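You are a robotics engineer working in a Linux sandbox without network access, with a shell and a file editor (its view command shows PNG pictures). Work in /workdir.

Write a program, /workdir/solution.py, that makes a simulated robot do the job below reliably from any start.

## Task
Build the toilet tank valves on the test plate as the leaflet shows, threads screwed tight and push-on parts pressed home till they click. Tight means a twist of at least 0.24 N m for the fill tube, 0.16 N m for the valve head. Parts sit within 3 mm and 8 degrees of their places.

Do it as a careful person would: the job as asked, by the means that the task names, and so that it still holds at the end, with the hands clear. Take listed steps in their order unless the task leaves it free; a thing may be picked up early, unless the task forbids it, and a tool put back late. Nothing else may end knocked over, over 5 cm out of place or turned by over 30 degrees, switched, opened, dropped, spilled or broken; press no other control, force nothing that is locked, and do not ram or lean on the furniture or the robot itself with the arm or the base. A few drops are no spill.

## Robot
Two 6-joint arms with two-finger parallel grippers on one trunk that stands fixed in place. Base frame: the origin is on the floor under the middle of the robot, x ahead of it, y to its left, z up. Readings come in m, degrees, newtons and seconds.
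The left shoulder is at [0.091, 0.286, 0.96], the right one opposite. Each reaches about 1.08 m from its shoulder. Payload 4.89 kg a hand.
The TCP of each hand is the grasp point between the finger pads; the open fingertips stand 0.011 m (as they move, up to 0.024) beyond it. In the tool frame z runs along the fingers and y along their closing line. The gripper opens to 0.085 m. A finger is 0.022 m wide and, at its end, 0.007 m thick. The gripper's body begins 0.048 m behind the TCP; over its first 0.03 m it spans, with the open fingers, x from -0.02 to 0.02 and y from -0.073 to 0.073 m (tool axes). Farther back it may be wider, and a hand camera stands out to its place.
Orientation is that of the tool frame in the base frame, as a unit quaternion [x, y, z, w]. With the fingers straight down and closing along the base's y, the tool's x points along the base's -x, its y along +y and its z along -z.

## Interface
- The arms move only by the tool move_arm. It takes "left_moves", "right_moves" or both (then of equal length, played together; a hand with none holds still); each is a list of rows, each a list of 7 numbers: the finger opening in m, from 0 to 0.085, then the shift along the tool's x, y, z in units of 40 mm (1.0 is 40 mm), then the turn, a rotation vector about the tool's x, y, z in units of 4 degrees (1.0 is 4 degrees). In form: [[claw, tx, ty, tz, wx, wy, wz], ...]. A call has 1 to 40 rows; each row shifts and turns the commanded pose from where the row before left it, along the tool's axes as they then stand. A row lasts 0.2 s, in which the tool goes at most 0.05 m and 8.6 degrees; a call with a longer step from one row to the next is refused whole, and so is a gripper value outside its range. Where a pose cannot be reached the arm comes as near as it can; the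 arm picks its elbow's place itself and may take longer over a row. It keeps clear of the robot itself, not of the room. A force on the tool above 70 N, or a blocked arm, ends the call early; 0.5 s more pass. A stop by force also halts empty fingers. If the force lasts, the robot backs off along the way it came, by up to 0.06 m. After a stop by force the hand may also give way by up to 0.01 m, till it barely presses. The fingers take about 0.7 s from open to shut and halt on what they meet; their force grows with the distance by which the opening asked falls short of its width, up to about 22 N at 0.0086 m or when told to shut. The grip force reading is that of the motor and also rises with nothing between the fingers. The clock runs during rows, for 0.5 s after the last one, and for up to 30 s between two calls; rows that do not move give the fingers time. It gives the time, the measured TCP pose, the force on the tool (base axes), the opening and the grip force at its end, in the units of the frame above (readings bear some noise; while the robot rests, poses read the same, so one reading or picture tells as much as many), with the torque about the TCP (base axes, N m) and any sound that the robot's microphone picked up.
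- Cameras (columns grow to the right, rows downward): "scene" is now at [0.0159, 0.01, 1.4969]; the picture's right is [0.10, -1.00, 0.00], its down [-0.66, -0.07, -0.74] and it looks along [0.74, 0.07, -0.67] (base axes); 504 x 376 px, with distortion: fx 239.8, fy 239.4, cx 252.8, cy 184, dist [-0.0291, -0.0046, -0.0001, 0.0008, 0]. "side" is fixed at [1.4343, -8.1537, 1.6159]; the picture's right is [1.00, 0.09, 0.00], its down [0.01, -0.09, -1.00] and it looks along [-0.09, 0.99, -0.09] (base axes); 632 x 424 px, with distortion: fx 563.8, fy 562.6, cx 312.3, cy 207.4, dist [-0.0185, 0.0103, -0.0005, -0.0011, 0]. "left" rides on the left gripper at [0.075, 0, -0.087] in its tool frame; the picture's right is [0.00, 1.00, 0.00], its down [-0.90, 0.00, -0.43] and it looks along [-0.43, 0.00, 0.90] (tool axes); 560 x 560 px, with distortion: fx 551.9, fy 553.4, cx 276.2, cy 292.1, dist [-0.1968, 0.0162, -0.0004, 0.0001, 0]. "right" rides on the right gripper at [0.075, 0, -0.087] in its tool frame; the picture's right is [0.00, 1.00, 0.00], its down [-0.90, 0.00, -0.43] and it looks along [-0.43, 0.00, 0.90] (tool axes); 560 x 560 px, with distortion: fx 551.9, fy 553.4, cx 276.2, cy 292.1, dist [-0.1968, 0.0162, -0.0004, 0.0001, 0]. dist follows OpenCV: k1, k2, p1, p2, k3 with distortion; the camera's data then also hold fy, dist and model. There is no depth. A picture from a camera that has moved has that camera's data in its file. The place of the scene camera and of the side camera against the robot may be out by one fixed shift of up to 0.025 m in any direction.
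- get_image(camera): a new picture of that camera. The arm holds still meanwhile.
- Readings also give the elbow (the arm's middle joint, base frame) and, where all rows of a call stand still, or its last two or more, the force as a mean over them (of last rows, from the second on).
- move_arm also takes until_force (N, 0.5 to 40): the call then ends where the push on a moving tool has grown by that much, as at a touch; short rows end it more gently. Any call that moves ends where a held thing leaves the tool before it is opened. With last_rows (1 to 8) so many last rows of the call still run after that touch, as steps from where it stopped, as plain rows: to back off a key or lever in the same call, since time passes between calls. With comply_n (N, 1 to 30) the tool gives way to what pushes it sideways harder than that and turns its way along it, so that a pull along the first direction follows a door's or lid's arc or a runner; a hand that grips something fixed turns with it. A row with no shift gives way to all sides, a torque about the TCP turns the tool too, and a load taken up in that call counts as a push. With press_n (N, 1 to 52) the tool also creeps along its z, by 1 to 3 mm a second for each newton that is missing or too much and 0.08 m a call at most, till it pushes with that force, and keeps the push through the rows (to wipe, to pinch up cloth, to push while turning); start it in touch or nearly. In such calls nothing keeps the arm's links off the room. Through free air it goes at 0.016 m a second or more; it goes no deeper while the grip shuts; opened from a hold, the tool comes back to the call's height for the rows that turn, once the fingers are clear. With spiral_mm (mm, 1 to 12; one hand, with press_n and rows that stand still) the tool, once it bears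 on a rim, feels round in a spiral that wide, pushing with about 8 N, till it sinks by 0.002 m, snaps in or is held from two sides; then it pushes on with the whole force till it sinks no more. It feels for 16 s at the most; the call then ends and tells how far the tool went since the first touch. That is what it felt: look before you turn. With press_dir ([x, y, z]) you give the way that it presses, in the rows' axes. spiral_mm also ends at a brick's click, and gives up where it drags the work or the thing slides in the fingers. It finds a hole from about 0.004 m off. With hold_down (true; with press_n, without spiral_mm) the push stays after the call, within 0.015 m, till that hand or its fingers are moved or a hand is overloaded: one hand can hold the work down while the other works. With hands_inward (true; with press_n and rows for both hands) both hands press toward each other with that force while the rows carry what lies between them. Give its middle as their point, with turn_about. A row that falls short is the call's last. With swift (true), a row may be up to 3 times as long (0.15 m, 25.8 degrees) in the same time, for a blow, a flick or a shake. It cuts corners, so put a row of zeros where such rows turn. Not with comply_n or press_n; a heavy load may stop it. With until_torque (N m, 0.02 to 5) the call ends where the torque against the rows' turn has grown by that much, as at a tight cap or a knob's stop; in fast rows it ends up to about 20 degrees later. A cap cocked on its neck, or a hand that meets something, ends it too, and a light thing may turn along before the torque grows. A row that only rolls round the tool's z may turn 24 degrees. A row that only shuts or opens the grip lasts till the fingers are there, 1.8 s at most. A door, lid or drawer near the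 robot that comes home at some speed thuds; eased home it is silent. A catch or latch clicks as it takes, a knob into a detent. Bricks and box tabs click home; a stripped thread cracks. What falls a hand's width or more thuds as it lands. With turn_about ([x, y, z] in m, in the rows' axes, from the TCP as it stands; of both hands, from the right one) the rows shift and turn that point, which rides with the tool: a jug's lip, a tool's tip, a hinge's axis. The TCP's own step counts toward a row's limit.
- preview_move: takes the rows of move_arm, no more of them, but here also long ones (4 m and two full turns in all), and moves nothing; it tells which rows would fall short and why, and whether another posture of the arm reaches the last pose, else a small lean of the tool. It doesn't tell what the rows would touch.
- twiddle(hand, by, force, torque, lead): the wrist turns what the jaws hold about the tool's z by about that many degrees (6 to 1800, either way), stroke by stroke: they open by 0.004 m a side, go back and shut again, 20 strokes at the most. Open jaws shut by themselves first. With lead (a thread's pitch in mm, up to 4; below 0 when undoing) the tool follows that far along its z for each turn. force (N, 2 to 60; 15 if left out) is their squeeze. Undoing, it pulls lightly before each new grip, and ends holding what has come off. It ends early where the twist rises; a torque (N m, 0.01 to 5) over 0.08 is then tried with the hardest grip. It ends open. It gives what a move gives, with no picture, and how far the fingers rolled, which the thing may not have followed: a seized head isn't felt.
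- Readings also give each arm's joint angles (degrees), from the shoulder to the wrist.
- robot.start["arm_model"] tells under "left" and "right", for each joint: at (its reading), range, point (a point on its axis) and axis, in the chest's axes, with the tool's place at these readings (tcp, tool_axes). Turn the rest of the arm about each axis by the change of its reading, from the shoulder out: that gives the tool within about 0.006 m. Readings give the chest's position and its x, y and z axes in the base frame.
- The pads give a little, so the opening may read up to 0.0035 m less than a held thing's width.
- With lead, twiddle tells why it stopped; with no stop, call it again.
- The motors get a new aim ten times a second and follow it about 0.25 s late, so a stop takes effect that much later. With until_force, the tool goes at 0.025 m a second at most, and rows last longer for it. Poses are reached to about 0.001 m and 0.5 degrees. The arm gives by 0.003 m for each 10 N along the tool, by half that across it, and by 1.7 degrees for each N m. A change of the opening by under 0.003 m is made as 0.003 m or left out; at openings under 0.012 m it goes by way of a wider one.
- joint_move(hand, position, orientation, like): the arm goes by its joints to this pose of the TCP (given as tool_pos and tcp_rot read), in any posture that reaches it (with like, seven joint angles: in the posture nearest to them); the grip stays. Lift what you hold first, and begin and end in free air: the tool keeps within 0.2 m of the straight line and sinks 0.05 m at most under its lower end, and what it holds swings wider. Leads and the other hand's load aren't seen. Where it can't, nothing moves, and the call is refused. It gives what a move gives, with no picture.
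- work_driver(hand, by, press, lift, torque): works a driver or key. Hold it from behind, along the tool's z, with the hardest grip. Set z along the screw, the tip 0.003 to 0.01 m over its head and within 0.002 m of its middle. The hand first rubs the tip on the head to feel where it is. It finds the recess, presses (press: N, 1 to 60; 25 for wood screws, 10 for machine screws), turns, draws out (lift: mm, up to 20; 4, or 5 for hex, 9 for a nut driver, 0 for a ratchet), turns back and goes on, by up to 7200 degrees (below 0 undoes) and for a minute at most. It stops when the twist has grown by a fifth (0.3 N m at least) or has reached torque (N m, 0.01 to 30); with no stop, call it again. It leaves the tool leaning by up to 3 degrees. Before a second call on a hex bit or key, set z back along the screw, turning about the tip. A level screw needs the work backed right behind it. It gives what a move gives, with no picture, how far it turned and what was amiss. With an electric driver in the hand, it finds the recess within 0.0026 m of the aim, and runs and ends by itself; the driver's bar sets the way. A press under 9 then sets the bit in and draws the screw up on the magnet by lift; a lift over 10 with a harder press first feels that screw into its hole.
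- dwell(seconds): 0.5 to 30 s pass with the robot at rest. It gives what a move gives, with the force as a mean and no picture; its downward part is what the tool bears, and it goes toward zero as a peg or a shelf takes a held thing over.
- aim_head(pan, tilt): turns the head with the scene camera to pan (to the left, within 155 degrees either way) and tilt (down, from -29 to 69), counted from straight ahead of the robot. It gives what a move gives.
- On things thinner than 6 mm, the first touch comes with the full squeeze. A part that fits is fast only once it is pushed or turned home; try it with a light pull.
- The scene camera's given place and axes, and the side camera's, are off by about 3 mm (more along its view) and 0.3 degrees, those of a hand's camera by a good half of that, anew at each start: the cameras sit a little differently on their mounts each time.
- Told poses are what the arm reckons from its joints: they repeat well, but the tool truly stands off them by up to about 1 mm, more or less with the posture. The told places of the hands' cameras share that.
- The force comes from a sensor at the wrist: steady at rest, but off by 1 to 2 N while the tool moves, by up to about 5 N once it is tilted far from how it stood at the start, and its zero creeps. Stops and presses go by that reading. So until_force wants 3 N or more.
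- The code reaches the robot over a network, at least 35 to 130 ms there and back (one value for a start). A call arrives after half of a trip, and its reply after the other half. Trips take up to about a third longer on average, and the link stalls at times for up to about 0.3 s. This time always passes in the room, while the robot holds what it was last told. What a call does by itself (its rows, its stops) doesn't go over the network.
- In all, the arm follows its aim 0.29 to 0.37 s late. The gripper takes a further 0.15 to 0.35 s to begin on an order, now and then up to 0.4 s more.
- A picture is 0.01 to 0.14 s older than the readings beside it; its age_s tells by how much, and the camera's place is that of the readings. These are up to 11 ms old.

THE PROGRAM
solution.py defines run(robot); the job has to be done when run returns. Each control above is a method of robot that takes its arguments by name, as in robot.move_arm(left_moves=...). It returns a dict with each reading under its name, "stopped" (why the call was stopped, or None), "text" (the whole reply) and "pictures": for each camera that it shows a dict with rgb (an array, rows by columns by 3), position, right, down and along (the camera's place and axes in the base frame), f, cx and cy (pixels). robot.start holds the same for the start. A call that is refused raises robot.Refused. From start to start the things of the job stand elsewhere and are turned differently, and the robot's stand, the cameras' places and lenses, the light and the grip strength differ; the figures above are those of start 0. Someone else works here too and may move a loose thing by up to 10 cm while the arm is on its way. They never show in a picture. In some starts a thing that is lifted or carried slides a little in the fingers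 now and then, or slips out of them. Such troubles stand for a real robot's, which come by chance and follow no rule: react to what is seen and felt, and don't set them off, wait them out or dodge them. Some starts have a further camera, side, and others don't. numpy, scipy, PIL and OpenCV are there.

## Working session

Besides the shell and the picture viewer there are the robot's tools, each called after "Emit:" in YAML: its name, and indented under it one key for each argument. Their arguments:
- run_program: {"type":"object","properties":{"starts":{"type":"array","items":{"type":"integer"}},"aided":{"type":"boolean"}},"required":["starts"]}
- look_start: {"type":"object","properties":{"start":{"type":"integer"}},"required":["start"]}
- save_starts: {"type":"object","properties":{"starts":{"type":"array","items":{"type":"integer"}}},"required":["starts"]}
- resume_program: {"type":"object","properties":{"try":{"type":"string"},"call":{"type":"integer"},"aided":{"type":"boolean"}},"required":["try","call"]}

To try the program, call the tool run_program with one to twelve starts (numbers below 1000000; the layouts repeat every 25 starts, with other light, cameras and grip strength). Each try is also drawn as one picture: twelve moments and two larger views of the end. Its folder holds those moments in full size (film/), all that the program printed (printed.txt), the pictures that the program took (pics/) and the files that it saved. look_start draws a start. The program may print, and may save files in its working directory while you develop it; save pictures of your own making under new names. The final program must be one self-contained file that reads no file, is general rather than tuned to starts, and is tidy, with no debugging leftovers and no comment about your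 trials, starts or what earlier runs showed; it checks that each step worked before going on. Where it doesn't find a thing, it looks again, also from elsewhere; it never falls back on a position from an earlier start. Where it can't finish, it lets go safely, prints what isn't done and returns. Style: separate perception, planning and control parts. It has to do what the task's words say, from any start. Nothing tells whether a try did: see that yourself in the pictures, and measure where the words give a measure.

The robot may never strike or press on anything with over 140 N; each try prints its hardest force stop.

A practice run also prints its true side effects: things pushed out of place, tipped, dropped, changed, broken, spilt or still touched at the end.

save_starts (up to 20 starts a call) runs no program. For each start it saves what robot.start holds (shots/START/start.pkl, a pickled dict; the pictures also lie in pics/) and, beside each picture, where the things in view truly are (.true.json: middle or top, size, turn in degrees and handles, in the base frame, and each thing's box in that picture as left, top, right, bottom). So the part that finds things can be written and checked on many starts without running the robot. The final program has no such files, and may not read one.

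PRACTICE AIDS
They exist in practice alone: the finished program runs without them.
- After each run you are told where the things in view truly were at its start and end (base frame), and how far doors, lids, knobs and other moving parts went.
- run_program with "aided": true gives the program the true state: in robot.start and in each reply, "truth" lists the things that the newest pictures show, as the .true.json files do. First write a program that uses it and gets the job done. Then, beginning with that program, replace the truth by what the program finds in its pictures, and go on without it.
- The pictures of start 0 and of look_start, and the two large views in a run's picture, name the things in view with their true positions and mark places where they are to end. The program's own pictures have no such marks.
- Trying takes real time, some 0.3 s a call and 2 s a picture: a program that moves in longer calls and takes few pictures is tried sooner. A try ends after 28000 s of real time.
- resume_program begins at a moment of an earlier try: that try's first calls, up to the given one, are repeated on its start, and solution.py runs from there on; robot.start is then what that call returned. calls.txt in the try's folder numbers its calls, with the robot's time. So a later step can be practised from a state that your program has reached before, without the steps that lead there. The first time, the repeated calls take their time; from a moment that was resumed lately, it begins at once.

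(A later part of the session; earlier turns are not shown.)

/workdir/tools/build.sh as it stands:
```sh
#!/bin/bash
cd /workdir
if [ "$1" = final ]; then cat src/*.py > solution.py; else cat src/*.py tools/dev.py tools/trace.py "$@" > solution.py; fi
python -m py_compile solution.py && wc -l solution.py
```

```bash
cd /workdir; sed -n 1,330p src/30_planning.py
```

```text
# ======================================================================================
# Planning
# ======================================================================================

ROW_SHIFT, ROW_TURN = 0.036, 7.5
SLACKS = (0.016, 0.010, 0.006)      # how much wider than a part the fingers open, from roomy to cramped places
TIGHT_GAP = 0.0035                  # least room around the hand at a roomy place
TRAVEL_GAP = 0.022                  # room to keep while it travels
CRUISE = 0.135                      # with the TCP this high over the bench, the fingers clear all loose parts


def tool_axes(heading, tilt):
    """Fingers down, closing across the heading, tilted towards it; the camera trails behind."""
    heading, tilt = np.broadcast_arrays(np.asarray(heading, float), np.radians(tilt))
    z = level(heading) * np.sin(tilt)[..., None] - UP * np.cos(tilt)[..., None]
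    y = level(heading + 90)
    return np.stack([np.cross(y, z), y, z], -1)


class Kinematics:
    """One arm in closed form, elbow up. The left arm is worked out as a mirrored right one."""
    LEAST_BEND = 11.0
    PITCH_RANGE = 262.0     # of the wrist's pitch joint, which turns against the forearm
    ROLL_RANGE = 171.0

    def __init__(self, start, side):
        model = start["arm_model"][side]
        joints, axes = np.array(model["point"]), np.array(model["axis"])
        self.mirror = np.diag([1.0, -1.0 if side == "left" else 1.0, 1.0])
        self.base = self.mirror @ (joints[0] + start["chest position"])

        def apart(a, b, axis):
            return float(np.linalg.norm(np.cross(b - a, axis)))

        self.upper = apart(joints[1], joints[3], axes[1])
        self.fore = apart(joints[3], joints[4], axes[1])
        self.offset = abs((joints[5] - joints[0]) @ axes[1])
        self.wrist = abs((joints[6] - joints[5]) @ axes[5])
        self.hand = abs((model["tcp"] - joints[5]) @ axes[6])
        self.span = np.sqrt(self.upper ** 2 + self.fore ** 2
                            + 2 * self.upper * self.fore * np.cos(np.radians(self.LEAST_BEND)))

    @property
    def shoulder(self):
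        return self.mirror @ self.base

    def _wrist(self, origin, axes):
        axes = self.mirror @ axes @ self.mirror
        centre = origin @ self.mirror - self.base - self.hand * axes[..., 2]
        distance = np.maximum(np.hypot(centre[..., 0], centre[..., 1]), self.offset)
        swing = heading_of(centre) - np.degrees(np.arcsin(self.offset / distance))
        link = unit(np.cross(axes[..., 2], level(swing + 90)))
        root = centre - self.wrist * link
        return axes, swing, link, (root * level(swing)).sum(-1), root[..., 2]

    def joints(self, origin, axes):
        """Swing, shoulder, elbow, wrist pitch, wrist yaw and roll for tool poses, and which are usable."""
        axes, swing, link, out, up = self._wrist(origin, axes)
        cosine = (out ** 2 + up ** 2 - self.upper ** 2 - self.fore ** 2) / (2 * self.upper * self.fore)
        elbow = np.arccos(np.clip(cosine, -1, 1))
        shoulder = np.arctan2(out, up) - np.arctan2(self.fore * np.sin(elbow),
                                                    self.upper + self.fore * np.cos(elbow))
        pitch = np.arctan2(-link[..., 2], (link * level(swing)).sum(-1))
        yaw = np.arccos(np.clip(-(axes[..., 2] * level(swing + 90)).sum(-1), -1, 1))
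        roll = np.arctan2((axes[..., 1] * link).sum(-1), -(axes[..., 0] * link).sum(-1))
        q = np.concatenate([swing[..., None], np.degrees(np.stack([shoulder, elbow, pitch, yaw, roll], -1))], -1)
        usable = ((q[..., 2] > self.LEAST_BEND - 0.5) & (q[..., 2] < 140) & (abs(q[..., 3]) < 88)
                  & (q[..., 1] + q[..., 2] - q[..., 3] < self.PITCH_RANGE) & (abs(q[..., 4] - 90) < 62)
                  & (abs(q[..., 5]) < self.ROLL_RANGE))
        return q, usable

    def _chain(self, q):
        out, across = level(q[..., 0]), level(q[..., 0] + 90)
        shoulder, elbow, pitch = (np.radians(q[..., i, None]) for i in (1, 2, 3))
        bend = self.base + self.upper * (out * np.sin(shoulder) + UP * np.cos(shoulder))
        end = bend + self.fore * (out * np.sin(shoulder + elbow) + UP * np.cos(shoulder + elbow))
        return bend, end, across, out * np.cos(pitch) - UP * np.sin(pitch)

    def tool(self, q):
        """The tool's origins and axes for joint angles."""
        _, end, across, link = self._chain(q)
        yaw, roll = np.radians(q[..., 4, None]), np.radians(q[..., 5, None])
        z = np.cross(across, link) * np.sin(yaw) - across * np.cos(yaw)
        x = np.cross(link, z) * np.sin(roll) - link * np.cos(roll)
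        origin = end + self.offset * across + self.wrist * link + self.hand * z
        return origin @ self.mirror, self.mirror @ np.stack([x, np.cross(z, x), z], -1) @ self.mirror

    def spheres(self, q):
        """Centres and radii of spheres that cover the forearm and the wrist."""
        bend, end, across, link = self._chain(q)
        centres = [bend + (end - bend) * share for share in np.linspace(0, 1, 9)]
        centres += [end + across * by for by in (-0.02, 0.045, 0.09)]
        centres += [end + across * self.offset + link * by for by in (-0.02, 0.02, 0.06)]
        return np.stack(centres, -2) @ self.mirror, np.array([0.064] + [0.046] * (len(centres) - 1))

    def within_reach(self, tool):
        """The tool pose, drawn in towards the shoulder as far as it has to be."""
        for _ in range(3):
            _, swing, _, out, up = self._wrist(tool.origin, tool.axes)
            excess = out - np.sqrt(max((self.span - 0.001) ** 2 - up ** 2, 0.01))
            if excess <= 0:
                break
            tool = tool.shifted(-excess * level(swing) @ self.mirror)
        return tool


def hand_spheres(opening):
    """Rows of x, y, z, radius (tool frame) for the finger ends, and for the rest of the hand."""
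    inner, end = opening / 2, fingertip(opening)
    knee = -0.072 - 0.014 * (opening / WIDEST) ** 2
    fingers, body = [], [(0.080, 0, -0.0955, 0.021), (0.055, 0, -0.110, 0.009)]
    for y in (-1, 1):
        fingers += [(x, y * (inner + 0.0035), end - 0.004, 0.004) for x in (-0.0075, 0, 0.0075)]
        for x in (-1, 1):
            fingers += [(x * 0.005, y * (inner + 0.0068), end - back, 0.0068) for back in (0.012, 0.023, 0.034)]
            body += [(x * 0.005, y * (inner + out), end - 0.046, 0.0095) for out in (0.010, 0.023)]
            body += [(x * 0.011, y * (inner + 0.021) / 2, (end - 0.121) / 2, 0.007),
                     (x * 0.010, y * 0.010, -0.058, 0.011), (-0.043, y * 0.008, -0.0985 + x * 0.009, 0.015)]
        body += [(0, y * ((1 - share) * (inner + 0.025) + share * 0.063),
                  (1 - share) * (end - 0.048) + share * knee, 0.009) for share in (0.33, 0.67, 1)]
        body.append((0, y * 0.022, -0.080, 0.021))
    body += [(*(0.028 * level(heading)[:2]), -0.107, 0.011) for heading in np.arange(0.0, 360, 40)]
    body += [(0, 0, -back, 0.041) for back in (0.135, 0.16, 0.185, 0.21, 0.24, 0.27)]
    return np.array(fingers), np.array(body)


def part_spheres(part, pose):
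    """Rows of x, y, z, radius that outline a part."""
    return np.pad(part.surface(pose), ((0, 0), (0, 1)), constant_values=0.002)


def prism(centre, top, radius=0.0, half=(0.0, 0.0), along=(1.0, 0.0)):
    """An obstacle that stands on the floor: a rectangle, widened by a radius, up to a height."""
    return (centre[0], centre[1], along[0], along[1], half[0], half[1], radius, top)


def solid_prisms(solid, pose):
    if abs(pose.axis[2]) > 0.9:
        return [prism(pose.at(high), max(pose.at(low)[2], pose.at(high)[2]), radius)
                for radius, low, high in solid.sections]
    return [prism(pose.at((low + high) / 2), max(pose.at(low)[2], pose.at(high)[2]) + radius,
                  half=((high - low) / 2, radius), along=unit(pose.axis[:2])) for radius, low, high in solid.sections]


def obstacles(world):
    """All that a hand may hit, as lists of prisms by name."""
    def box(frame, at, half):
        centre = frame.outer(at)
        return prism(centre, centre[2], half=half, along=frame.axes[:2, 0])

    found = {"bench": [box(world.plate, [np.mean(BENCH_X), 0, -PLATE_HEIGHT], (np.ptp(BENCH_X) / 2, 1.5))],
             "plate": [box(world.plate, [0, 0, 0], PLATE_HALF),
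                       box(world.plate, [0, 0, 0.005 - PLATE_HEIGHT], FLANGE_HALF)]}
    for name, solid in STATION_SOLID.items():
        found[name] = solid_prisms(solid, world.station(name))
    if world.calibrated:
        found["wall"] = [box(world.plate, [0, WALL_Y + 0.5, 1.0], (2.0, 0.5))]
    if world.rack is not None:
        found["rack"] = [box(world.rack, [0, 0, RACK_HEIGHT], RACK_HALF)]
        for y in PEG_Y:
            found["rack"] += solid_prisms(PEG, Pose(world.rack.outer([0, y, RACK_HEIGHT])))
    if world.leaflet is not None:
        slope = LEAFLET_SIZE[1] * np.array([np.sin(np.radians(LEAFLET_LEAN)), 0, np.cos(np.radians(LEAFLET_LEAN))])
        found["leaflet"] = [box(world.leaflet, [share * slope[0] + 0.1, 0, (share + 0.2) * slope[2]],
                                (0.1, LEAFLET_SIZE[0] / 2)) for share in np.arange(0, 0.9, 0.2)]
    if not world.surveyed:
        found["unknown"] = [box(world.plate, [np.mean(BENCH_X), 0, 0.13], (np.ptp(BENCH_X) / 2, 1.5)),
                            box(world.plate, [0.4, 0, 0.25], (0.25, 1.5))]
    for part, pose in world.poses.items():
        found[part.name] = solid_prisms(part.solid, pose)
    return found


def prism_table(named, without=()):
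    return np.array([row for name, rows in named.items() if name not in without for row in rows])


def gaps(centres, radii, table):
    """The least distance between each set of spheres (last but one axis) and the prisms."""
    least = np.full(centres.shape[:-1], np.inf)
    for x, y, cos, sin, half_x, half_y, radius, top in table:
        dx, dy = centres[..., 0] - x, centres[..., 1] - y
        beside = np.hypot(np.maximum(abs(dx * cos + dy * sin) - half_x, 0),
                          np.maximum(abs(dy * cos - dx * sin) - half_y, 0)) - radius
        least = np.minimum(least, np.hypot(np.maximum(beside, 0), np.maximum(centres[..., 2] - top, 0)))
    return (least - radii).min(-1)


def cheapest_way(costs, steps, first, last):
    """The cheapest row of neighbouring cells between two, in a grid of costs per length with these steps."""
    cells, costs = np.argwhere(np.isfinite(costs)), costs[np.isfinite(costs)]
    tree = KDTree(cells)
    a, b = tree.query_pairs(1.8, output_type="ndarray").T
    links = (costs[a] + costs[b]) * np.linalg.norm((cells[a] - cells[b]) * steps, axis=1)
    way, end = ([tree.query(cell)[1]] for cell in (first, last))
    onward = csgraph.dijkstra(csr_matrix((links, (a, b)), (len(cells),) * 2), False, end, True)[1][0]
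    while onward[way[-1]] >= 0:
        way.append(onward[way[-1]])
    return [tuple(cell) for cell in cells[way]]


@dataclass(frozen=True)
class Grasp:
    """The point of a part's axis at this height lies at x across the pads, depth from their end."""
    tilt: float
    height: float
    across: float
    depth: float
    cost: float

    def hold(self, part):
        """The part's pose in the tool's frame."""
        axis = UP @ tool_axes(0, self.tilt)
        return Pose(np.array([self.across, 0, fingertip(part.width) - self.depth]) - self.height * axis, axis)


def grasps(part, way, fitting=True):
    """Ways to take a part by its sides as it rests; for `fitting`, the fingers stay clear of its seat."""
    tall = part.band[0] > 0.02
    if way == "inverted":
        return [Grasp(grasp.tilt + 180, part.height - grasp.height, grasp.across, grasp.depth, 0.0)
                for grasp in grasps(part, "upright", False)]
    if tall and way == "upright":
        return [Grasp(tilt, height, 0.0, 0.012, abs(tilt) / 60 + 0.1 * (height != part.band[1]))
                for tilt in (0, 5, -5, *range(10, 61, 10), *range(-10, -61, -10), 45, -45) for height in part.band]
    if tall:
        heights = part.band if fitting or not part.slender else np.arange(0.035, part.height - 0.012, 0.015)
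        pads = ((0.0, 0.006, 0.0), (0.0, 0.003, 1.0), (0.005, 0.002, 1.2), (-0.005, 0.002, 1.2))
        return [Grasp(tilt, height, across, depth, cost + (abs(tilt) / 60 + 0.1 * (height != part.band[1]) if fitting
                                                           else 10 * abs(height - part.height / 2)))
                for tilt in range(-110, 111, 10) for height in heights for across, depth, cost in pads]
    found = [Grasp(tilt, np.mean(part.band), 0.0, 0.006, 0.0) for tilt in (-90, 90) if way == "lying" and not fitting]
    for tilt in (0, 4, -4, 8, -8, 13, -13, 20, -20, 27, -27, -35, -42, -50, -58):
        across = 0.006 * np.clip(tilt / 20, -1, 1)
        height = part.sunk * fitting + 0.0015 + (PAD_HALF - abs(across)) * np.sin(np.radians(abs(tilt)))
        if part.band[1] - height > 0.0034:
            found.append(Grasp(tilt, height, across, 0.0, abs(tilt) / 30))
    return found


def open_width(part, slack=SLACKS[0]):
    return min(part.width + slack, WIDEST)


def tool_for(hold, pose, near):
    """The tool pose that puts a held part at a pose, with its axes as close to `near` as can be."""
    axes = turn_between(near @ hold.axis, pose.axis) @ near
    return Frame(pose.base - axes @ hold.base, axes)


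@dataclass
class Transfer:
    """One carry: which hand takes the part how, with what opening and axes, and to which spot (None: its place)."""
    side: str
    grasp: Grasp
    opening: float
    axes: np.ndarray
    spot: Pose
    cost: float


class Planner:
    """Chooses grasps, viewpoints and paths that the arms reach and that touch nothing."""
    HEADINGS = np.arange(0.0, 360, 6)
    SWING_ASIDE = {"left": 27, "right": 50}     # for an arm at rest; the left one has a wall beside it

    def __init__(self, start):
        self.arms = {side: Kinematics(start, side) for side in SIDES}
        self.world = None
        between = np.mean([start[side + "_tool_pos"] for side in SIDES], 0)
        self.ahead = 0.82 * level(heading_of(between)) + (between[2] - 0.3) * UP

    def search_targets(self):
        """Where to look for the plate: below and beyond the hands as they began, then farther and farther off."""
        return [self.ahead[2] * UP + reach * level(heading_of(self.ahead) + aside) for reach, aside in (
            (0.82, 0), (0.82, -15), (0.82, 15), (0.65, 0), (1.0, 0), (0.75, -32), (0.75, 28), (0.6, -20), (0.6, 20))]

    def survey_targets(self):
        """Points of the bench whose pictures together cover it."""
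        return [self.world.plate.outer([x, y, -PLATE_HEIGHT]) for y in (0.40, 0.04, -0.32) for x in (-0.09, 0.15)]

    def room(self, side, origins, axes, opening, beside=(), load=None):
        """Joint angles of tool poses and the room around the arm; negative where it can't go.

        The finger ends may come close to the obstacles named in `beside`.
        """
        arm = self.arms[side]
        q, usable = arm.joints(origins, axes)
        room = np.where(usable, 1.0, -1.0)
        if usable.any():
            named = dict(obstacles(self.world) if self.world else {}, arm=[self._resting_arm(SIDES[side == "left"])])
            fingers, body = hand_spheres(opening)
            if load is not None:
                fingers = np.concatenate([fingers, load])

            def placed(spheres):
                return origins[usable][:, None] + spheres[:, :3] @ axes[usable].swapaxes(-1, -2)

            room[usable] = np.minimum.reduce([gaps(placed(fingers), fingers[:, 3], prism_table(named, beside)),
                                              gaps(placed(body), body[:, 3], prism_table(named)),
                                              gaps(*arm.spheres(q[usable]), prism_table(named))])
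        return q, room

    def supports(self, part):
        """What the fingers come close to when they fit a part."""
        return ("plate", part.station, part.name,
                *(other.name for other in self.world.fitted if other.station == part.station))

    def handlings(self, side, part, pose, holds, rise, beside, slack=SLACKS[0]):
        """For each hold, the least cost of having the part at a pose and `rise` above, and the tool's axes."""
        arm = self.arms[side]
        spin = turn_between(UP, pose.axis) @ rotation(np.radians(self.HEADINGS)[:, None] * UP)
        axes = np.array([spin @ turn_between(tool_axes(0, 0) @ hold.axis, UP) @ tool_axes(0, 0) for hold in holds])
        origins = pose.base - np.einsum("ghij,gj->ghi", axes, np.array([hold.base for hold in holds]))
        opening = open_width(part, slack)
        q_high, usable = arm.joints(origins + rise * UP, axes)
        corners = np.array([(x, y * (opening / 2 + 0.007), fingertip(part.width))
                            for x in (-PAD_HALF, PAD_HALF) for y in (-1, 1)])
        usable &= origins[..., 2] + (axes[..., 2, :] @ corners.T).min(-1) > self.world.bench_z + 0.0005
        usable &= abs(axes[..., 2, 1]) < 0.5
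        q, room = np.zeros_like(q_high), np.zeros(usable.shape)
        q[usable], room[usable] = self.room(side, origins[usable], axes[usable], opening, ("bench", *beside))
        cost = (3 * np.clip(1 - room / 0.016, 0, 1) ** 2 + 0.8 * np.clip(1 - q_high[..., 2] / 28, 0, 1)
                + 0.15 * abs(q[..., 5]) / 180 + np.clip((abs(q[..., 5]) - 155) / 30, 0, 1) + 6 * abs(axes[..., 2, 1]))
        cost[room < TIGHT_GAP * slack / SLACKS[0]] = np.inf
        return cost.min(1), axes[np.arange(len(holds)), cost.argmin(1)]

    def close_by(self, part, pose):
        """What the fingers come close to when they take a part at a pose."""
        return self.supports(part) if self.world.on_seat(part, pose) else (part.name,)
```

```bash
cd /workdir; sed -n 330,600p src/30_planning.py; cat src/40_control.py
```

```text
        return self.supports(part) if self.world.on_seat(part, pose) else (part.name,)

    def takes(self, part, pose, holds, slack=SLACKS[0]):
        """For each hand, the handlings of a part at a pose."""
        return {side: self.handlings(side, part, pose, holds, 0.025, self.close_by(part, pose), slack)
                for side in SIDES}

    def eased(self, part, transfer, tool):
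        """The tool pose of a grasp; in a cramped place it is set off along the closing line, to the roomier side."""
        shifts = np.array([0, -0.5, 0.5, -1, 1, -1.5, 1.5])[:, None] / 1000 * tool.axes[:, 1]
        room = self.room(transfer.side, tool.origin + shifts, np.tile(tool.axes, (len(shifts), 1, 1)),
                         transfer.opening, ("bench", *self.close_by(part, self.world.poses[part])))[1]
        return tool.shifted(shifts[(np.minimum(room, TIGHT_GAP) - np.linalg.norm(shifts, axis=1) / 2).argmax()])

    def fits(self, part, holds, slack=SLACKS[0]):
        """For each hand, the handlings of a part at its place."""
        return {side: self.handlings(side, part, self.world.place_of(part), holds, part.entry - part.home + 0.008,
                                     self.supports(part), slack) for side in SIDES}

    def transfer(self, part, aside=False):
        """The next carry of a part: to its place if one grasp does that well, else or `aside` to a free spot."""
        choices = []
        for slack in SLACKS:
            choices.append(self._transfer(part, slack, aside))
            choices[-1].cost += 60 * (SLACKS[0] - slack)
            if choices[-1].cost < 4:
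                break
        best = min(choices, key=lambda transfer: transfer.cost)
        return best if np.isfinite(best.cost) else None

    def hindrances(self, part):
        """The loose parts that stand close to a part, the nearest first."""
        world = self.world
        spheres = part_spheres(part, world.poses[part])
        apart = {other: gaps(spheres[:, :3], 0.0, solid_prisms(other.solid, pose))
                 for other, pose in world.poses.items() if other not in (part, *world.fitted)}
        return sorted((other for other in apart if apart[other] < 0.05), key=apart.get)

    def _transfer(self, part, slack, aside):
        def holds(options):
            return [grasp.hold(part) for grasp in options]

        def cheapest(options, takes, puts, spot):
            costs = {side: takes[side][0] + puts[side][0] + [grasp.cost for grasp in options] for side in SIDES}
            side = min(SIDES, key=lambda side: costs[side].min())
            i = int(costs[side].argmin())
            return Transfer(side, options[i], open_width(part, slack), takes[side][1][i], spot, costs[side][i])

        @lru_cache(maxsize=None)
        def fitting(way):
            options = grasps(part, way)
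            return options, self.fits(part, holds(options))

        def direct(start, slack=SLACKS[0]):
            options, fits = fitting(start.way)
            return cheapest(options, self.takes(part, start, holds(options), slack), fits, None)

        pose = self.world.poses[part]
        best = direct(pose, slack)
        if aside:
            best.cost = np.inf
        if best.cost < 2.5:
            return best
        loose = grasps(part, pose.way, fitting=False)
        takes = self.takes(part, pose, holds(loose), slack)
        ways = ["upright"] if pose.way == "upright" else ["lying"] if part.slender else ["upright", "lying"]
        for spot in chain.from_iterable(self.free_spots(part, way, part.middle(pose)) for way in ways):
            handy = np.flatnonzero(np.isfinite(np.minimum(takes["left"][0], takes["right"][0])))
            if not len(handy):
                break
            options = [loose[i] for i in handy]
            relay = cheapest(options, {side: [rows[handy] for rows in takes[side]] for side in SIDES},
                             self.takes(part, spot, holds(options)), spot)
            relay.cost = 0.5 * relay.cost + 1.2 + 2 * part.apart(pose, spot)
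            if relay.cost < best.cost:
                relay.cost += direct(spot).cost
                best = min(best, relay, key=lambda transfer: transfer.cost)
        return best

    def placing(self, side, part, hold, spot=None):
        """The tool's axes and the opening to let go with, for putting a held part at a spot or else at its place."""
        for slack in SLACKS:
            cost, axes = (self.takes(part, spot, [hold], slack) if spot else self.fits(part, [hold], slack))[side]
            if np.isfinite(cost[0]):
                return axes[0], open_width(part, slack)
        raise OutOfReach("the hand has no room to put it there")

    def spare_spot(self, side, part, hold, near):
        """A free spot where a part can be put down as it is held."""
        for way in ("lying", "upright") if part.slender else ("upright", "lying", "inverted"):
            for spot in self.free_spots(part, way, near):
                if np.isfinite(self.takes(part, spot, [hold])[side][0][0]):
                    return spot
        raise OutOfReach("there is no room to put it down")

    def free_spots(self, part, way, near):
        """Roomy places on the bench, in easy reach and not far from a point, where a part can rest in a way."""
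        world = self.world
        x, y = np.meshgrid(np.arange(BENCH_X[0] + 0.07, 0.0, 0.02), np.arange(-0.40, 0.50, 0.02))
        spots = world.plate.outer(np.stack([x.ravel(), y.ravel(), np.full(x.size, -PLATE_HEIGHT)], -1))
        far = np.sort([np.linalg.norm((spots - arm.shoulder)[:, :2], axis=1) for arm in self.arms.values()], 0)
        awkward = (np.maximum(far[0] - 0.8, 0) + 0.3 * np.maximum(far[1] - 0.85, 0)
                   + 0.2 * np.linalg.norm((spots - near)[:, :2], axis=1))
        table = prism_table(obstacles(world), ("bench", part.name))
        height, found = part.solid.clearance(part.solid.tilt(way)), []
        for axis in tilted(part.solid.tilt(way), 45):
            points = spots[:, None] + np.linspace(-0.5, 0.5, 5)[:, None] * part.height * axis * (1, 1, 0)
            room = np.minimum(gaps(points, part.radius, table), world.plate.inner(points)[..., 0].min(1) - BENCH_X[0])
            score = np.where(room > 0.02, np.minimum(room, 0.06) - 0.3 * awkward, -np.inf)
            for _ in range(3 if way == "lying" else 8):
                best = spots[score.argmax()]
                if np.isfinite(score.max()):
                    found.append(Pose(best + height * UP - part.height / 2 * axis, axis))
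                score[np.linalg.norm(spots - best, axis=1) < (0.2 if way == "lying" else 0.07)] = -np.inf
        return found

    def _climb(self, side, tool, height):
        steps = int(np.ceil(max(height - tool.origin[2], 0) / 0.02))
        return [tool] + [self.arms[side].within_reach(tool.shifted(UP * (height - tool.origin[2]) * i / steps))
                         for i in range(1, steps + 1)]

    def _swing(self, side, start, goal):
        arm = self.arms[side]
        first, last = (arm.joints(tool.origin, tool.axes)[0] for tool in (start, goal))
        count = 2
        while True:
            origins, axes = arm.tool(np.linspace(first, last, count))
            turns = Rotation.from_matrix(axes[:-1].swapaxes(1, 2) @ axes[1:]).magnitude()
            excess = max(np.linalg.norm(np.diff(origins, axis=0), axis=1).max() / ROW_SHIFT,
                         np.degrees(turns.max()) / ROW_TURN)
            if excess <= 1:
                return [start] + [Frame(*pose) for pose in zip(origins[1:-1], axes[1:-1])] + [goal]
            count = max(count + 1, int(count * excess * 0.8))

    def _lowest(self, side, tools, floors, opening, load):
        """A stretch of a path, moved aside and down so that a load stays low; its ends stay over their floors."""
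        steps, lane = np.array([ROW_SHIFT, 0.025, 0.018]), 6
        aside = unit(np.cross(UP, tools[-1].origin - tools[0].origin))
        shifts = np.arange(-lane, lane + 1)[:, None, None] * steps[1] * aside - np.arange(16)[:, None] * steps[2] * UP
        origins = np.array([tool.origin for tool in tools])[:, None, None] + shifts
        axes = np.broadcast_to(np.array([tool.axes for tool in tools])[:, None, None], (*origins.shape, 3))
        heights = origins[..., 2] + (axes[..., 2, :] @ load[:, :3].T).min(-1) - self.world.bench_z
        free = (heights > TRAVEL_GAP) & (self.world.plate.inner(origins)[..., 0] > BENCH_X[0] + 0.06)
        room = np.zeros(free.shape)
        room[free] = self.room(side, origins[free], axes[free], opening, load=load)[1]
        free = room >= TRAVEL_GAP
        free[:, lane, 0] = True
        risks = np.where(free, 0.005 + heights ** 2 + 0.04 * np.clip(1 - room / (2 * TRAVEL_GAP), 0, 1), np.inf)
        ends = [(i, lane, np.cumprod((free[i, lane] & (origins[i, lane, :, 2] >= floor))[1:]).sum())
                for i, floor in zip((0, len(tools) - 1), floors)]
        return [Frame(origins[cell], axes[cell]) for cell in cheapest_way(risks, steps, *ends)]

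    def path(self, side, start, goal, opening, load=None):
        """Tool poses from start to goal: up and across by the joints, and the last stretch down.

        A load is carried as low as there is room; an empty hand stays over all loose parts.
        """
        def room(tools):
            origins, axes = np.array([tool.origin for tool in tools]), np.array([tool.axes for tool in tools])
            return self.room(side, origins, axes, opening, load=load)[1]

        ends = room([start, goal])
        cruise = -np.inf if self.world is None else self.world.bench_z + CRUISE
        low = max(min(start.origin[2], goal.origin[2]), cruise if load is None else -np.inf)
        best, best_shortfall = None, np.inf
        for height in (low, *np.arange(low + 0.04, 1.30, 0.04)):
            up, down = self._climb(side, start, height), self._climb(side, goal, height)
            across = self._swing(side, up[-1], down[-1])
            shortfall = max(TRAVEL_GAP - room(across[1:] if ends[0] < -0.5 else across).min(),
                            *(5 * (min(TIGHT_GAP, end - 0.001) - room(leg).min())
                              for leg, end in zip((up, down), ends)))
            if shortfall < best_shortfall:
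                best, best_shortfall = (up, across, down), shortfall
            if shortfall <= 0:
                break
        if best_shortfall > TRAVEL_GAP - TIGHT_GAP:
            raise OutOfReach("no free way for the %s hand" % side)
        up, across, down = best
        if load is not None:
            across = self._lowest(side, across, (start.origin[2], goal.origin[2]), opening, load)
        ascent = [tool for tool in up if tool.origin[2] < across[0].origin[2]]
        descent = [tool for tool in down[::-1] if tool.origin[2] < across[-1].origin[2]]
        high = sum(tool.origin[2] > max(cruise, goal.origin[2] + 0.05) for tool in descent)
        return (ascent + across)[1:] + descent[:high], descent[high:]

    def viewpoints(self, side, target, distance, pitch=25.0, ignore=()):
        """Costs, tool poses and lines of sight for looking at a point from about that far and that obliquely."""
        headings, pitches, distances = (grid.ravel() for grid in np.meshgrid(
            np.arange(0.0, 360, 12), np.arange(5.0, 56, 10), distance * np.array([0.85, 1.0, 1.2, 1.45])))
        sights = tool_axes(headings, pitches)[..., 2]
        axes = tool_axes(headings, pitches - CAMERA_PITCH + 4)
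        origins = target - distances[:, None] * sights - axes @ CAMERA_AT
        q, room = self.room(side, origins, axes, WIDEST)
        cost = (abs(pitches - pitch) / 25 + 3 * abs(np.log(distances / distance)) + abs(q[:, 5]) / 150
                + 0.5 * np.clip(1 - q[:, 2] / 35, 0, 1))
        if self.world is not None:
            rays = target - sights[:, None] * np.linspace(0.04, 0.25, 15)[:, None]
            clear = gaps(rays, 0.0, prism_table(obstacles(self.world), ("bench", "unknown", *ignore)))
            cost += 3 * np.clip(1 - clear / 0.03, 0, 1)
        cost[room < TRAVEL_GAP] = np.inf
        return cost, origins, axes, sights

    def viewpoint(self, target, distance, pitch=25.0, sides=SIDES, busy=None, unlike=(), ignore=()):
        """The hand and tool pose for a look; the `busy` hand is preferred, and sights `unlike` some."""
        choices = []
        for side in sides:
            cost, origins, axes, sights = self.viewpoints(side, target, distance, pitch, ignore)
            cost += 0.8 * (side != busy) + np.linalg.norm(target - self.arms[side].shoulder)
            for sight in unlike:
                cost += 4 * np.clip(1 - np.linalg.norm(sights - sight, axis=1) / 0.6, 0, 1)
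            i = int(cost.argmin())
            choices.append((cost[i], side, Frame(origins[i], axes[i])))
        cost, side, tool = min(choices, key=lambda choice: choice[0])
        if not np.isfinite(cost):
            raise OutOfReach("no hand can look there")
        return side, tool

    def resting(self, side):
        """Where a hand waits, high and out of the other's way."""
        arm = self.arms[side]
        swing = heading_of(arm.mirror @ (self.ahead - arm.shoulder)) - self.SWING_ASIDE[side]
        return Frame(*arm.tool(np.array([swing, -14.0, 102.0, 0.0, 90.0, 0.0])))

    def _resting_arm(self, side):
        shoulder, tool = self.arms[side].shoulder, self.resting(side).origin
        along = (tool - shoulder)[:2]
        return prism((shoulder + tool) / 2, 1.6, 0.09, (np.linalg.norm(along) / 2, 0.0), unit(along))

    def from_above(self, tips, opening):
        """The hand and the most upright tool pose that bring the fingertips to a point."""
        for lean in np.arange(0.0, 12.1, 0.5):
            for side in sorted(SIDES, key=lambda side: np.linalg.norm(tips - self.arms[side].shoulder)):
                arm = self.arms[side]
                axes = tool_axes(heading_of(tips - arm.shoulder), lean)
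                tool = Frame(tips - axes[:, 2] * fingertip(opening), axes)
                if arm.joints(tool.origin + 0.003 * UP, axes)[1]:
                    return side, tool
        raise OutOfReach("no hand reaches it from above")


# ======================================================================================
# Control
# ======================================================================================

class Hand:
    """One hand: turns tool poses into rows, and keeps its readings and what it holds."""

    def __init__(self, robot, side, planner):
        self.robot, self.side, self.planner = robot, side, planner
        self.reading = robot.start
        self.opening = WIDEST               # the opening asked for
        self.clear_opening = WIDEST         # the opening at which the fingers are clear of what they last took
        self.mount = None                   # its camera's true place in the frame of the told one
        self.offset = np.zeros(3)           # what its told places lack to agree with the other hand's
        self.part = self.hold = None        # what it holds, and that part's pose in the tool's frame
        self.clicked = False                # whether a click was heard since this was last cleared

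    @property
    def tool(self):
        return Frame(self.reading[self.side + "_tool_pos"] + self.offset,
                     Rotation.from_quat(self.reading[self.side + "_tcp_rot"]).as_matrix())

    @property
    def width(self):
        return self.reading[self.side + "_width"]

    def grips(self, part):
        """Whether the fingers bear on something as wide as a part."""
        return (self.reading[self.side + "_gripper_force"] > 2
                and part.width - 0.010 < self.width < 2 * part.radius + 0.004)

    def _call(self, control, **arguments):
        """Calls a control of the robot and tells why it was stopped, if it was."""
        try:
            self.reading = getattr(self.robot, control)(**arguments)
        except self.robot.Refused as refusal:
            raise Trouble("the robot refused a move: %s" % refusal) from None
        self.clicked |= bool(re.search(r"heard:.*(snap|click)", self.reading["text"]))
        return self.reading["stopped"]

    def _rows(self, start, goal, step):
        turn = Rotation.from_matrix(start.axes.T @ goal.axes).as_rotvec()
        count = int(np.ceil(max(np.linalg.norm(goal.origin - start.origin) / step,
                                np.degrees(np.linalg.norm(turn)) / 8, 1)))
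        shift = start.inner(goal.origin) / count
        return [[float(value) for value in (self.opening, *shift @ rotation(turn * i / count) / 0.04,
                                            *np.degrees(turn) / count / 4)] for i in range(count)]

    def follow(self, legs, wait=0, **options):
        """Goes straight from one to the next of (tool pose, length of a row), then waits some rows."""
        poses = [self.tool] + [goal for goal, _ in legs]
        rows = [row for start, (goal, step) in zip(poses, legs) for row in self._rows(start, goal, step)]
        rows += [[float(self.opening)] + [0.0] * 6] * wait
        for first in range(0, len(rows), 40):
            stopped = self._call("move_arm", **{self.side + "_moves": rows[first:first + 40]}, **options)
            if stopped:
                return stopped
        return None

    def line(self, goal, step=0.01, **options):
        return self.follow([(goal, step)], **options)

    def travel(self, goal, within=0.012):
        """Goes to a tool pose by a free way, and feels its way down the last stretch."""
        load = None if self.part is None else part_spheres(self.part, self.hold)
        for _ in range(3):
            way, descent = self.planner.path(self.side, self.tool, goal, max(self.width, self.opening), load)
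            stopped = self.follow([(tool, 0.04) for tool in way], wait=1)
            if descent and not stopped:
                stopped = self.follow([(tool, 0.04) for tool in descent], until_force=8)
            if self.part is not None and not self.grips(self.part):
                raise Trouble("it left the fingers")
            if self.blocked(stopped):
                raise Trouble("the %s hand met something: %s" % (self.side, stopped))
            if not stopped and np.linalg.norm(self.tool.origin - goal.origin) < within:
                return
        raise OutOfReach("the %s hand fell short of where it was sent" % self.side)

    @staticmethod
    def blocked(stopped):
        """Whether a call was stopped by something in the way; a soft part that works in the fingers also stops it."""
        return bool(stopped) and "left the tool" not in stopped

    def rise(self, by, step=0.012, **options):
        return self.line(self.planner.arms[self.side].within_reach(self.tool.shifted(by * UP)), step, **options)

    def grip(self, opening):
        self.opening = opening
        if self.follow([], wait=1):
            self.follow([], wait=4)

    def release(self, opening):
        self.grip(opening)
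        self.part = self.hold = None

    def press(self, force, rows=5, **options):
        """Pushes straight down with a force."""
        return self.follow([], wait=rows, press_n=force, press_dir=[float(v) for v in -UP @ self.tool.axes], **options)

    def feel_for_seat(self):
        """Feels round with the held part; tells whether it ended between the walls of a seat."""
        return "held from two sides" in (self.press(8, spiral_mm=5) or "")

    def twiddle(self, by, torque, lead):
        """Turns what is between the jaws; tells whether the twist rose to the torque."""
        stopped = self._call("twiddle", hand=self.side, by=by, force=20, torque=torque, lead=lead)
        self.opening = min(self.width, WIDEST)
        return "rose to the torque" in (stopped or "")

    def view(self, picture=None):
        picture = picture or self.robot.get_image(camera=self.side)["pictures"][self.side]
        return View(dict(picture, position=picture["position"] + self.offset), self.tool, self.width, self.mount)
```

```bash
cd /workdir; cat src/50_job.py
```

```text
# ======================================================================================
# The job
# ======================================================================================

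ATTEMPTS = 10               # carries that one part may take
THREAD_PITCH = 2            # mm
THREAD_LENGTH = 0.006       # a part rests this much over its place before it is screwed down


class Job:
    """Finds the things, then fetches, fits and checks one part after the other."""

    def __init__(self, robot):
        self.planner = Planner(robot.start)
        self.hands = {side: Hand(robot, side, self.planner) for side in SIDES}
        self.first_views = [hand.view(robot.start["pictures"][side]) for side, hand in self.hands.items()]
        self.busy = None
        self.world = None
        self.attempts = Counter()
        self.doubted = None     # the pose at which a part last failed to show from right above

    # ---- looking

    def use(self, side):
        """A hand to work with; the other one gets out of its way."""
        for other in self.hands.values():
            if other.side != side:
                self.park(other)
        self.busy = self.hands[side]
        return self.busy

    def park(self, hand):
        rest = self.planner.resting(hand.side)
        if np.linalg.norm(hand.tool.origin - rest.origin) > 0.015:
            hand.travel(rest)

    def look(self, target, distance, earlier=(), **wishes):
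        """A view of a point, from another direction than the earlier views."""
        side, tool = self.planner.viewpoint(target, distance, busy=self.busy and self.busy.side,
                                            unlike=[view.camera.axes[:, 2] for view in earlier], **wishes)
        hand = self.use(side)
        hand.opening = WIDEST
        hand.travel(tool, within=0.06)
        return hand.view()

    def looks(self, targets, distance, **wishes):
        """Views of those points that a hand can look at, one by one."""
        for target in targets:
            try:
                yield self.look(target, distance, **wishes)
            except OutOfReach:
                continue

    def find_fixture(self):
        """Finds the plate: for certain in one view, or at the same place in two."""
        hunches = []
        for view in chain(self.first_views, self.looks(self.planner.search_targets(), 0.52)):
            plate, score = find_plate(view)
            if score > FAINT:
                hunches.append((score, plate))
                alike = [(merit, other) for merit, other in hunches if plate.matches(other)]
                score, plate = max(alike, key=lambda hunch: hunch[0])
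                if score > (SEEN if len(alike) > 1 else CERTAIN):
                    self.world = self.planner.world = World(plate)
                    return
        raise Trouble("the test plate was not found")

    def calibrate(self, side):
        """From views all round: the plate as a hand has it, and how the camera sits on that hand."""
        plate, views, merit = self.world.plate, [], CERTAIN if self.world.calibrated else SEEN
        while len(views) < 7:
            views.append(self.look(plate.origin, 0.27, views, sides=(side,), ignore=("plate", *STATION_Y)))
            if merit < CERTAIN:
                closer, score = find_plate(views[-1])
                if score > merit and plate.matches(closer):
                    plate, merit = closer, score
            if len(views) >= 4:
                plate, mount, score = calibrate(views, plate)
                if score > (CLEAR if len(views) < 7 else SEEN):
                    return plate, mount
        raise Trouble("the %s camera does not show the plate clearly" % side)

    def survey(self):
        """Finds the plate, brings both hands' cameras into agreement on it, and charts the bench."""
        self.find_fixture()
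        world, left, right = self.world, self.hands["left"], self.hands["right"]
        world.plate, right.mount = self.calibrate("right")
        world.calibrated = True
        plate, left.mount = self.calibrate("left")
        left.offset = world.plate.origin - plate.origin
        views = list(self.looks(self.planner.survey_targets(), 0.46))
        world.leaflet = find_leaflet(views, world.plate)
        if world.leaflet is None:
            views += self.looks(self.planner.survey_targets(), 0.46, pitch=45)
            world.leaflet = find_leaflet(views, world.plate)
        doubtful = chart(views, world)
        world.rack, world.surveyed = find_rack(world), True
        for part, hunches in doubtful.items():
            with suppress(Missing):
                self.find(part, chain(hunches, self.guesses(part, world.plate.origin)))
        world.rack = world.rack or find_rack(world)

    def guesses(self, part, near):
        """Poses that a part may have: the one it had, then what shows around a point, then all over the bench."""
        world = self.world
        if part in world.poses:
            yield world.poses[part]
        targets = [near] + sorted(self.planner.survey_targets(), key=lambda at: np.linalg.norm(at - near))
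        for pitch, distance in ((15, 0.40), (40, 0.36)):
            for view in self.looks(targets, distance, pitch=pitch):
                notice(view, world)
                found = search(part, view, world, anyhow=True)[:2]
                if showing([view], part, world.place_of(part)):
                    found.append(seated_pose(part, [view], world))
                for sighting in best_first(found):
                    if sighting.score > (FAINT if pitch < 40 else HUNCH):
                        if sighting.pose.way != part.laid_out:
                            world.fallen.add(part)
                        yield sighting.pose

    def inspect(self, part, pose):
        """The sighting of a loose part at or near a pose, and the close views that it rests on."""
        world, tried, views = self.world, [], []
        best, wary = Sighting(pose, 0.0), part in world.fallen or self.attempts[part] != 1
        with suppress(OutOfReach):
            while len(views) < 3 and len(tried) - len(views) < 2:
                world.poses[part] = best.pose
                tried.append(self.look(part.middle(best.pose), 0.27, tried, ignore=(part.name,)))
                del world.poses[part]
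                notice(tried[-1], world)
                sighting = locate(part, best.pose, views + tried[-1:], world)
                if sighting.score > FAINT:
                    best, views = sighting, views + tried[-1:]
                    if sighting.score > CLEAR and (len(views) > 1 or not wary):
                        break
        world.poses.pop(part, None)
        confirmed = len(views) > 1 or (best.score > CLEAR and not wary)
        return Sighting(best.pose, best.score if confirmed else 0.0), views

    def find(self, part, guesses):
        """Follows up guesses till a part is seen for sure, or else takes the best; gives the close views of it."""
        known, tried, best, best_views = self.world.poses.get(part), [], Sighting(None, 0.0), []
        for pose in guesses:
            if sum(pose.matches(other, 0.01) for other in tried) < 2:
                tried.append(pose)
                sighting, views = self.inspect(part, pose)
                if sighting.score > best.score:
                    best, best_views = sighting, views
                expected = part not in self.world.fallen or known and best.pose and best.pose.matches(known, 0.015)
                if best.score > (GOOD if expected else CLEAR):
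                    break
        if best.score < SEEN:
            raise Missing("the %s was not found" % part.name)
        self.world.poses[part] = best.pose
        return best_views

    # ---- handling

    def check_hold(self, hand):
        """Makes sure that the hand still has its part, and measures how the part sits in the fingers."""
        if not hand.grips(hand.part):
            raise Trouble("it left the fingers")
        sighting = held_pose(hand.part, hand.hold, hand.view())
        if sighting.score < FAINT:
            raise Trouble("it does not sit in the fingers as it should")
        hand.hold = sighting.pose

    def approach(self, hand, part, transfer, views):
        """Goes over a part and sees that it is still there; gives the tool pose to grasp it."""
        world, hold = self.world, transfer.grasp.hold(part)
        pose, cover = world.poses[part], others(world, part)

        def grasping():
            return self.planner.eased(part, transfer, tool_for(hold, pose, transfer.axes))

        def over(by):
            tool = grasping()
            return self.planner.arms[hand.side].within_reach(tool.shifted((part.top(pose) + by - tool.origin[2]) * UP))

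        hand.opening = hand.clear_opening = transfer.opening
        hand.travel(over(0.04))
        view = hand.view()
        if showing([view], part, pose) and (self.doubted is None or part.apart(self.doubted, pose) > 0.003):
            sighting = refine(part, pose, [view], cover)
            if sighting.score < FAINT or part.apart(sighting.pose, pose) > 0.004:
                self.doubted = pose
                raise Trouble("it is no longer where it was")
            pose = world.poses[part] = refine(part, pose, views + [view], cover).pose
        hand.line(over(0.03))
        return grasping()

    def take(self, part, transfer, views):
        """Grasps a part and lifts it clear."""
        world, hand = self.world, self.use(transfer.side)
        tool = self.approach(hand, part, transfer, views)
        hand.follow([(tool.shifted(0.004 * UP), 0.005), (tool, 0.002)], until_force=6)
        if np.linalg.norm(hand.tool.origin - tool.origin) > 0.004:
            raise Trouble("the fingers met something on their way down")
        hand.grip(part.width - 0.0075 if part.soft else 0.0)
        if not hand.grips(part):
            raise Trouble("the fingers did not close on it")
        pose, lift = world.poses[part], 0.03
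        hold = hand.tool.relate(pose)
        hold.base[1] -= (hold.at(transfer.grasp.height))[1]
        if world.on_seat(part, pose):
            lift = max(lift, world.station(part.station, part.entry + 0.01).base[2] - pose.base[2])
        if hand.blocked(hand.rise(lift, 0.005, until_force=12)):
            raise Trouble("it does not come away")
        hand.part, hand.hold = part, hold
        del world.poses[part]
        self.check_hold(hand)
        return hand

    def bring(self, hand, spot, rise):
        """Carries the held part over a spot (None: its place); gives the tool pose and the opening to let go with."""
        goal = spot or self.world.place_of(hand.part)
        for _ in range(3):
            axes, opening = self.planner.placing(hand.side, hand.part, hand.hold, spot)
            hand.travel(tool_for(hand.hold, goal.raised(rise), axes))
            self.check_hold(hand)
            if angle_between(axes @ hand.hold.axis, goal.axis) < 4:
                return tool_for(hand.hold, goal, axes), opening
        raise Trouble("it keeps turning in the fingers")

    def put_down(self, hand, spot):
        """Sets the held part down on the bench."""
        part = hand.part
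        tool, opening = self.bring(hand, spot, 0.025)
        hand.follow([(tool.shifted(0.004 * UP), 0.005), (tool.shifted(-0.010 * UP), 0.002)], until_force=4)
        if not hand.grips(part):
            raise Trouble("it left the fingers")
        hand.release(opening)
        self.world.poses[part] = spot
        hand.rise(0.06)

    def insert(self, hand):
        """Lowers the held part onto its seat, feeling for the way in where it lands on a rim."""
        part, place = hand.part, self.world.place_of(hand.part)
        rest = THREAD_LENGTH * bool(part.twist)

        def height():
            return hand.tool.carry(hand.hold).base[2] - place.base[2]

        walled = 0
        for attempt in range(5):
            if attempt == 3 and part.soft:
                hand.grip(hand.opening + 0.003)     # squeezed out of round, it may not fit
            elif attempt:
                walled += hand.feel_for_seat()
            legs = [(height() - 0.010, 0.002), (rest + 0.004, 0.005), (rest - 0.008, 0.002)]
            hand.follow([(hand.tool.shifted((to - height()) * UP), step) for to, step in legs
                         if rest - 0.009 < to < height()], until_force=4)
            if not hand.grips(part):
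                raise Trouble("it left the fingers")
            if hand.clicked or height() < rest + part.leeway * (2 if walled >= 2 else 1):
                return
        raise Trouble("it does not go onto its seat")

    def seat(self, hand):
        """Puts the held part on its seat; tells whether it has clicked home there."""
        part, entry = hand.part, hand.part.entry - hand.part.home
        tool, opening = self.bring(hand, None, entry + 0.010)
        hand.line(tool.shifted((entry + 0.005) * UP), 0.004)
        hand.clicked = False
        self.insert(hand)
        for force in (15, 21):
            if part.clicks and not hand.clicked:
                hand.press(force)
        hand.release(opening)
        self.world.poses[part] = self.world.place_of(part).raised(THREAD_LENGTH * bool(part.twist))
        hand.rise(0.05)
        return hand.clicked

    def push_home(self, part):
        """Presses on a part's top with the fingertips till it clicks."""
        opening = 0.014 if part is OVERFLOW else 0.0
        side, tool = self.planner.from_above(self.world.place_of(part).at(part.height + 0.020), opening)
        hand = self.use(side)
        hand.opening = opening
        hand.travel(tool)
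        hand.clicked = False
        hand.line(tool.shifted(-0.027 * UP), 0.002, until_force=4)
        for force in (22, 30, 38):
            if not hand.clicked:
                hand.press(force)
        hand.rise(0.04)
        if not hand.clicked:
            raise Trouble("it did not click")

    def screw(self, part):
        """Turns a part down its thread till the twist has risen to its torque."""
        rest = self.world.place_of(part).raised(THREAD_LENGTH)
        grip = part.band[1] - 0.005 if part.slender else part.band[0] + 0.002
        side, tool = self.planner.from_above(rest.at(grip), part.width)
        hand = self.use(side)
        hand.opening = open_width(part)
        hand.travel(tool)
        hand.line(tool)
        if not any(hand.twiddle(720, part.twist, THREAD_PITCH) for _ in range(3)):
            raise Trouble("it did not come tight")
        hand.rise(0.05)

    def sits(self, part):
        """Looks whether a part sits at its place."""
        world, views, place = self.world, [], self.world.place_of(part)
        while len(views) < 3:
            views.append(self.look(part.middle(place), 0.25, views, pitch=40, ignore=self.planner.supports(part)))
            sighting = max((seated_pose(part, views[first:], world) for first in {0, len(views) - 1}),
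                           key=lambda sighting: sighting.score)
            if sighting.score > (SEEN if len(views) < 3 else FAINT):
                world.poses[part] = sighting.pose
                if np.linalg.norm(sighting.pose.base - place.base) < 0.003:
                    return True
        return False

    def free_hand(self):
        """Lets the busy hand put down or let go of what it has, and back off."""
        hand, world, part = self.busy, self.world, self.busy.part
        if part is not None and hand.grips(part):
            hand.rise(0.02)
            with suppress(Trouble):
                self.put_down(hand, self.planner.spare_spot(hand.side, part, hand.hold, hand.tool.origin))
                return
        if part is not None:
            world.fallen.add(part)
            if hand.grips(part):
                hand.line(hand.tool.shifted((world.bench_z - hand.tool.origin[2]) * UP), 0.005, until_force=4)
        hand.release(max(hand.opening, hand.clear_opening))
        hand.rise(0.06)

    def make_room(self, part):
        """Moves a loose part that keeps the fingers from a part out of the way."""
        for other in self.planner.hindrances(part):
            views = self.find(other, self.guesses(other, self.world.poses[part].base))
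            transfer = self.planner.transfer(other, aside=True)
            if transfer:
                self.put_down(self.take(other, transfer, views), transfer.spot)
                return
        raise OutOfReach("no hand has room to take it")

    def carry(self, part, near):
        """Finds a part and takes it one step on: to a handier spot, or to its place, where it is made fast."""
        world, clicked = self.world, False
        views = self.find(part, self.guesses(part, near))
        pose, fallen = world.poses[part], part in world.fallen
        if part is CAP and fallen and not world.on_seat(part, pose) and not self.sits(VALVE_SEAL):
            world.fallen.add(world.fitted.pop())        # the falling cap has knocked the seal out of its recess
            return
        if not (world.entered(part, pose) and (fallen or part.twist)):
            transfer = self.planner.transfer(part)
            if transfer is None:
                self.make_room(part)
                return
            hand = self.take(part, transfer, views)
            if transfer.spot:
                self.put_down(hand, transfer.spot)
                return
            clicked = self.seat(hand)
        world.fallen.discard(part)
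        if part.clicks and not clicked:
            self.push_home(part)
        if part.twist:
            self.screw(part)
        if not self.sits(part):
            raise Trouble("it does not sit at its place")
        world.fitted.append(part)

    def build(self):
        """Fits the parts in their order, with new attempts after trouble."""
        world, near = self.world, self.world.plate.origin
        while len(world.fitted) < len(LEAFLET_ORDER):
            part = LEAFLET_ORDER[len(world.fitted)]
            self.attempts[part] += 1
            if self.attempts[part] > ATTEMPTS:
                raise Trouble("the %s could not be fitted" % part.name)
            try:
                self.carry(part, world.poses[part].base if part in world.poses else near)
            except Missing:
                raise
            except Trouble as trouble:
                print("%s: %s" % (part.name, trouble))
                near = self.busy.tool.origin * (1, 1, 0) + world.bench_z * UP
                self.free_hand()

    def clear_hands(self):
        for hand in sorted(self.hands.values(), key=lambda hand: hand is not self.busy):
            with suppress(Trouble):
                self.park(hand)


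def run(robot):
    job = Job(robot)
    try:
        job.survey()
        job.build()
    except Trouble as trouble:
        done = job.world.fitted if job.world else ()
        print("Stopped: %s." % trouble)
        print("Not fitted: %s." % ", ".join(part.name for part in LEAFLET_ORDER if part not in done))
    job.clear_hands()
```

```bash
cd /workdir; tools/build.sh
```

```text
2193 solution.py
```

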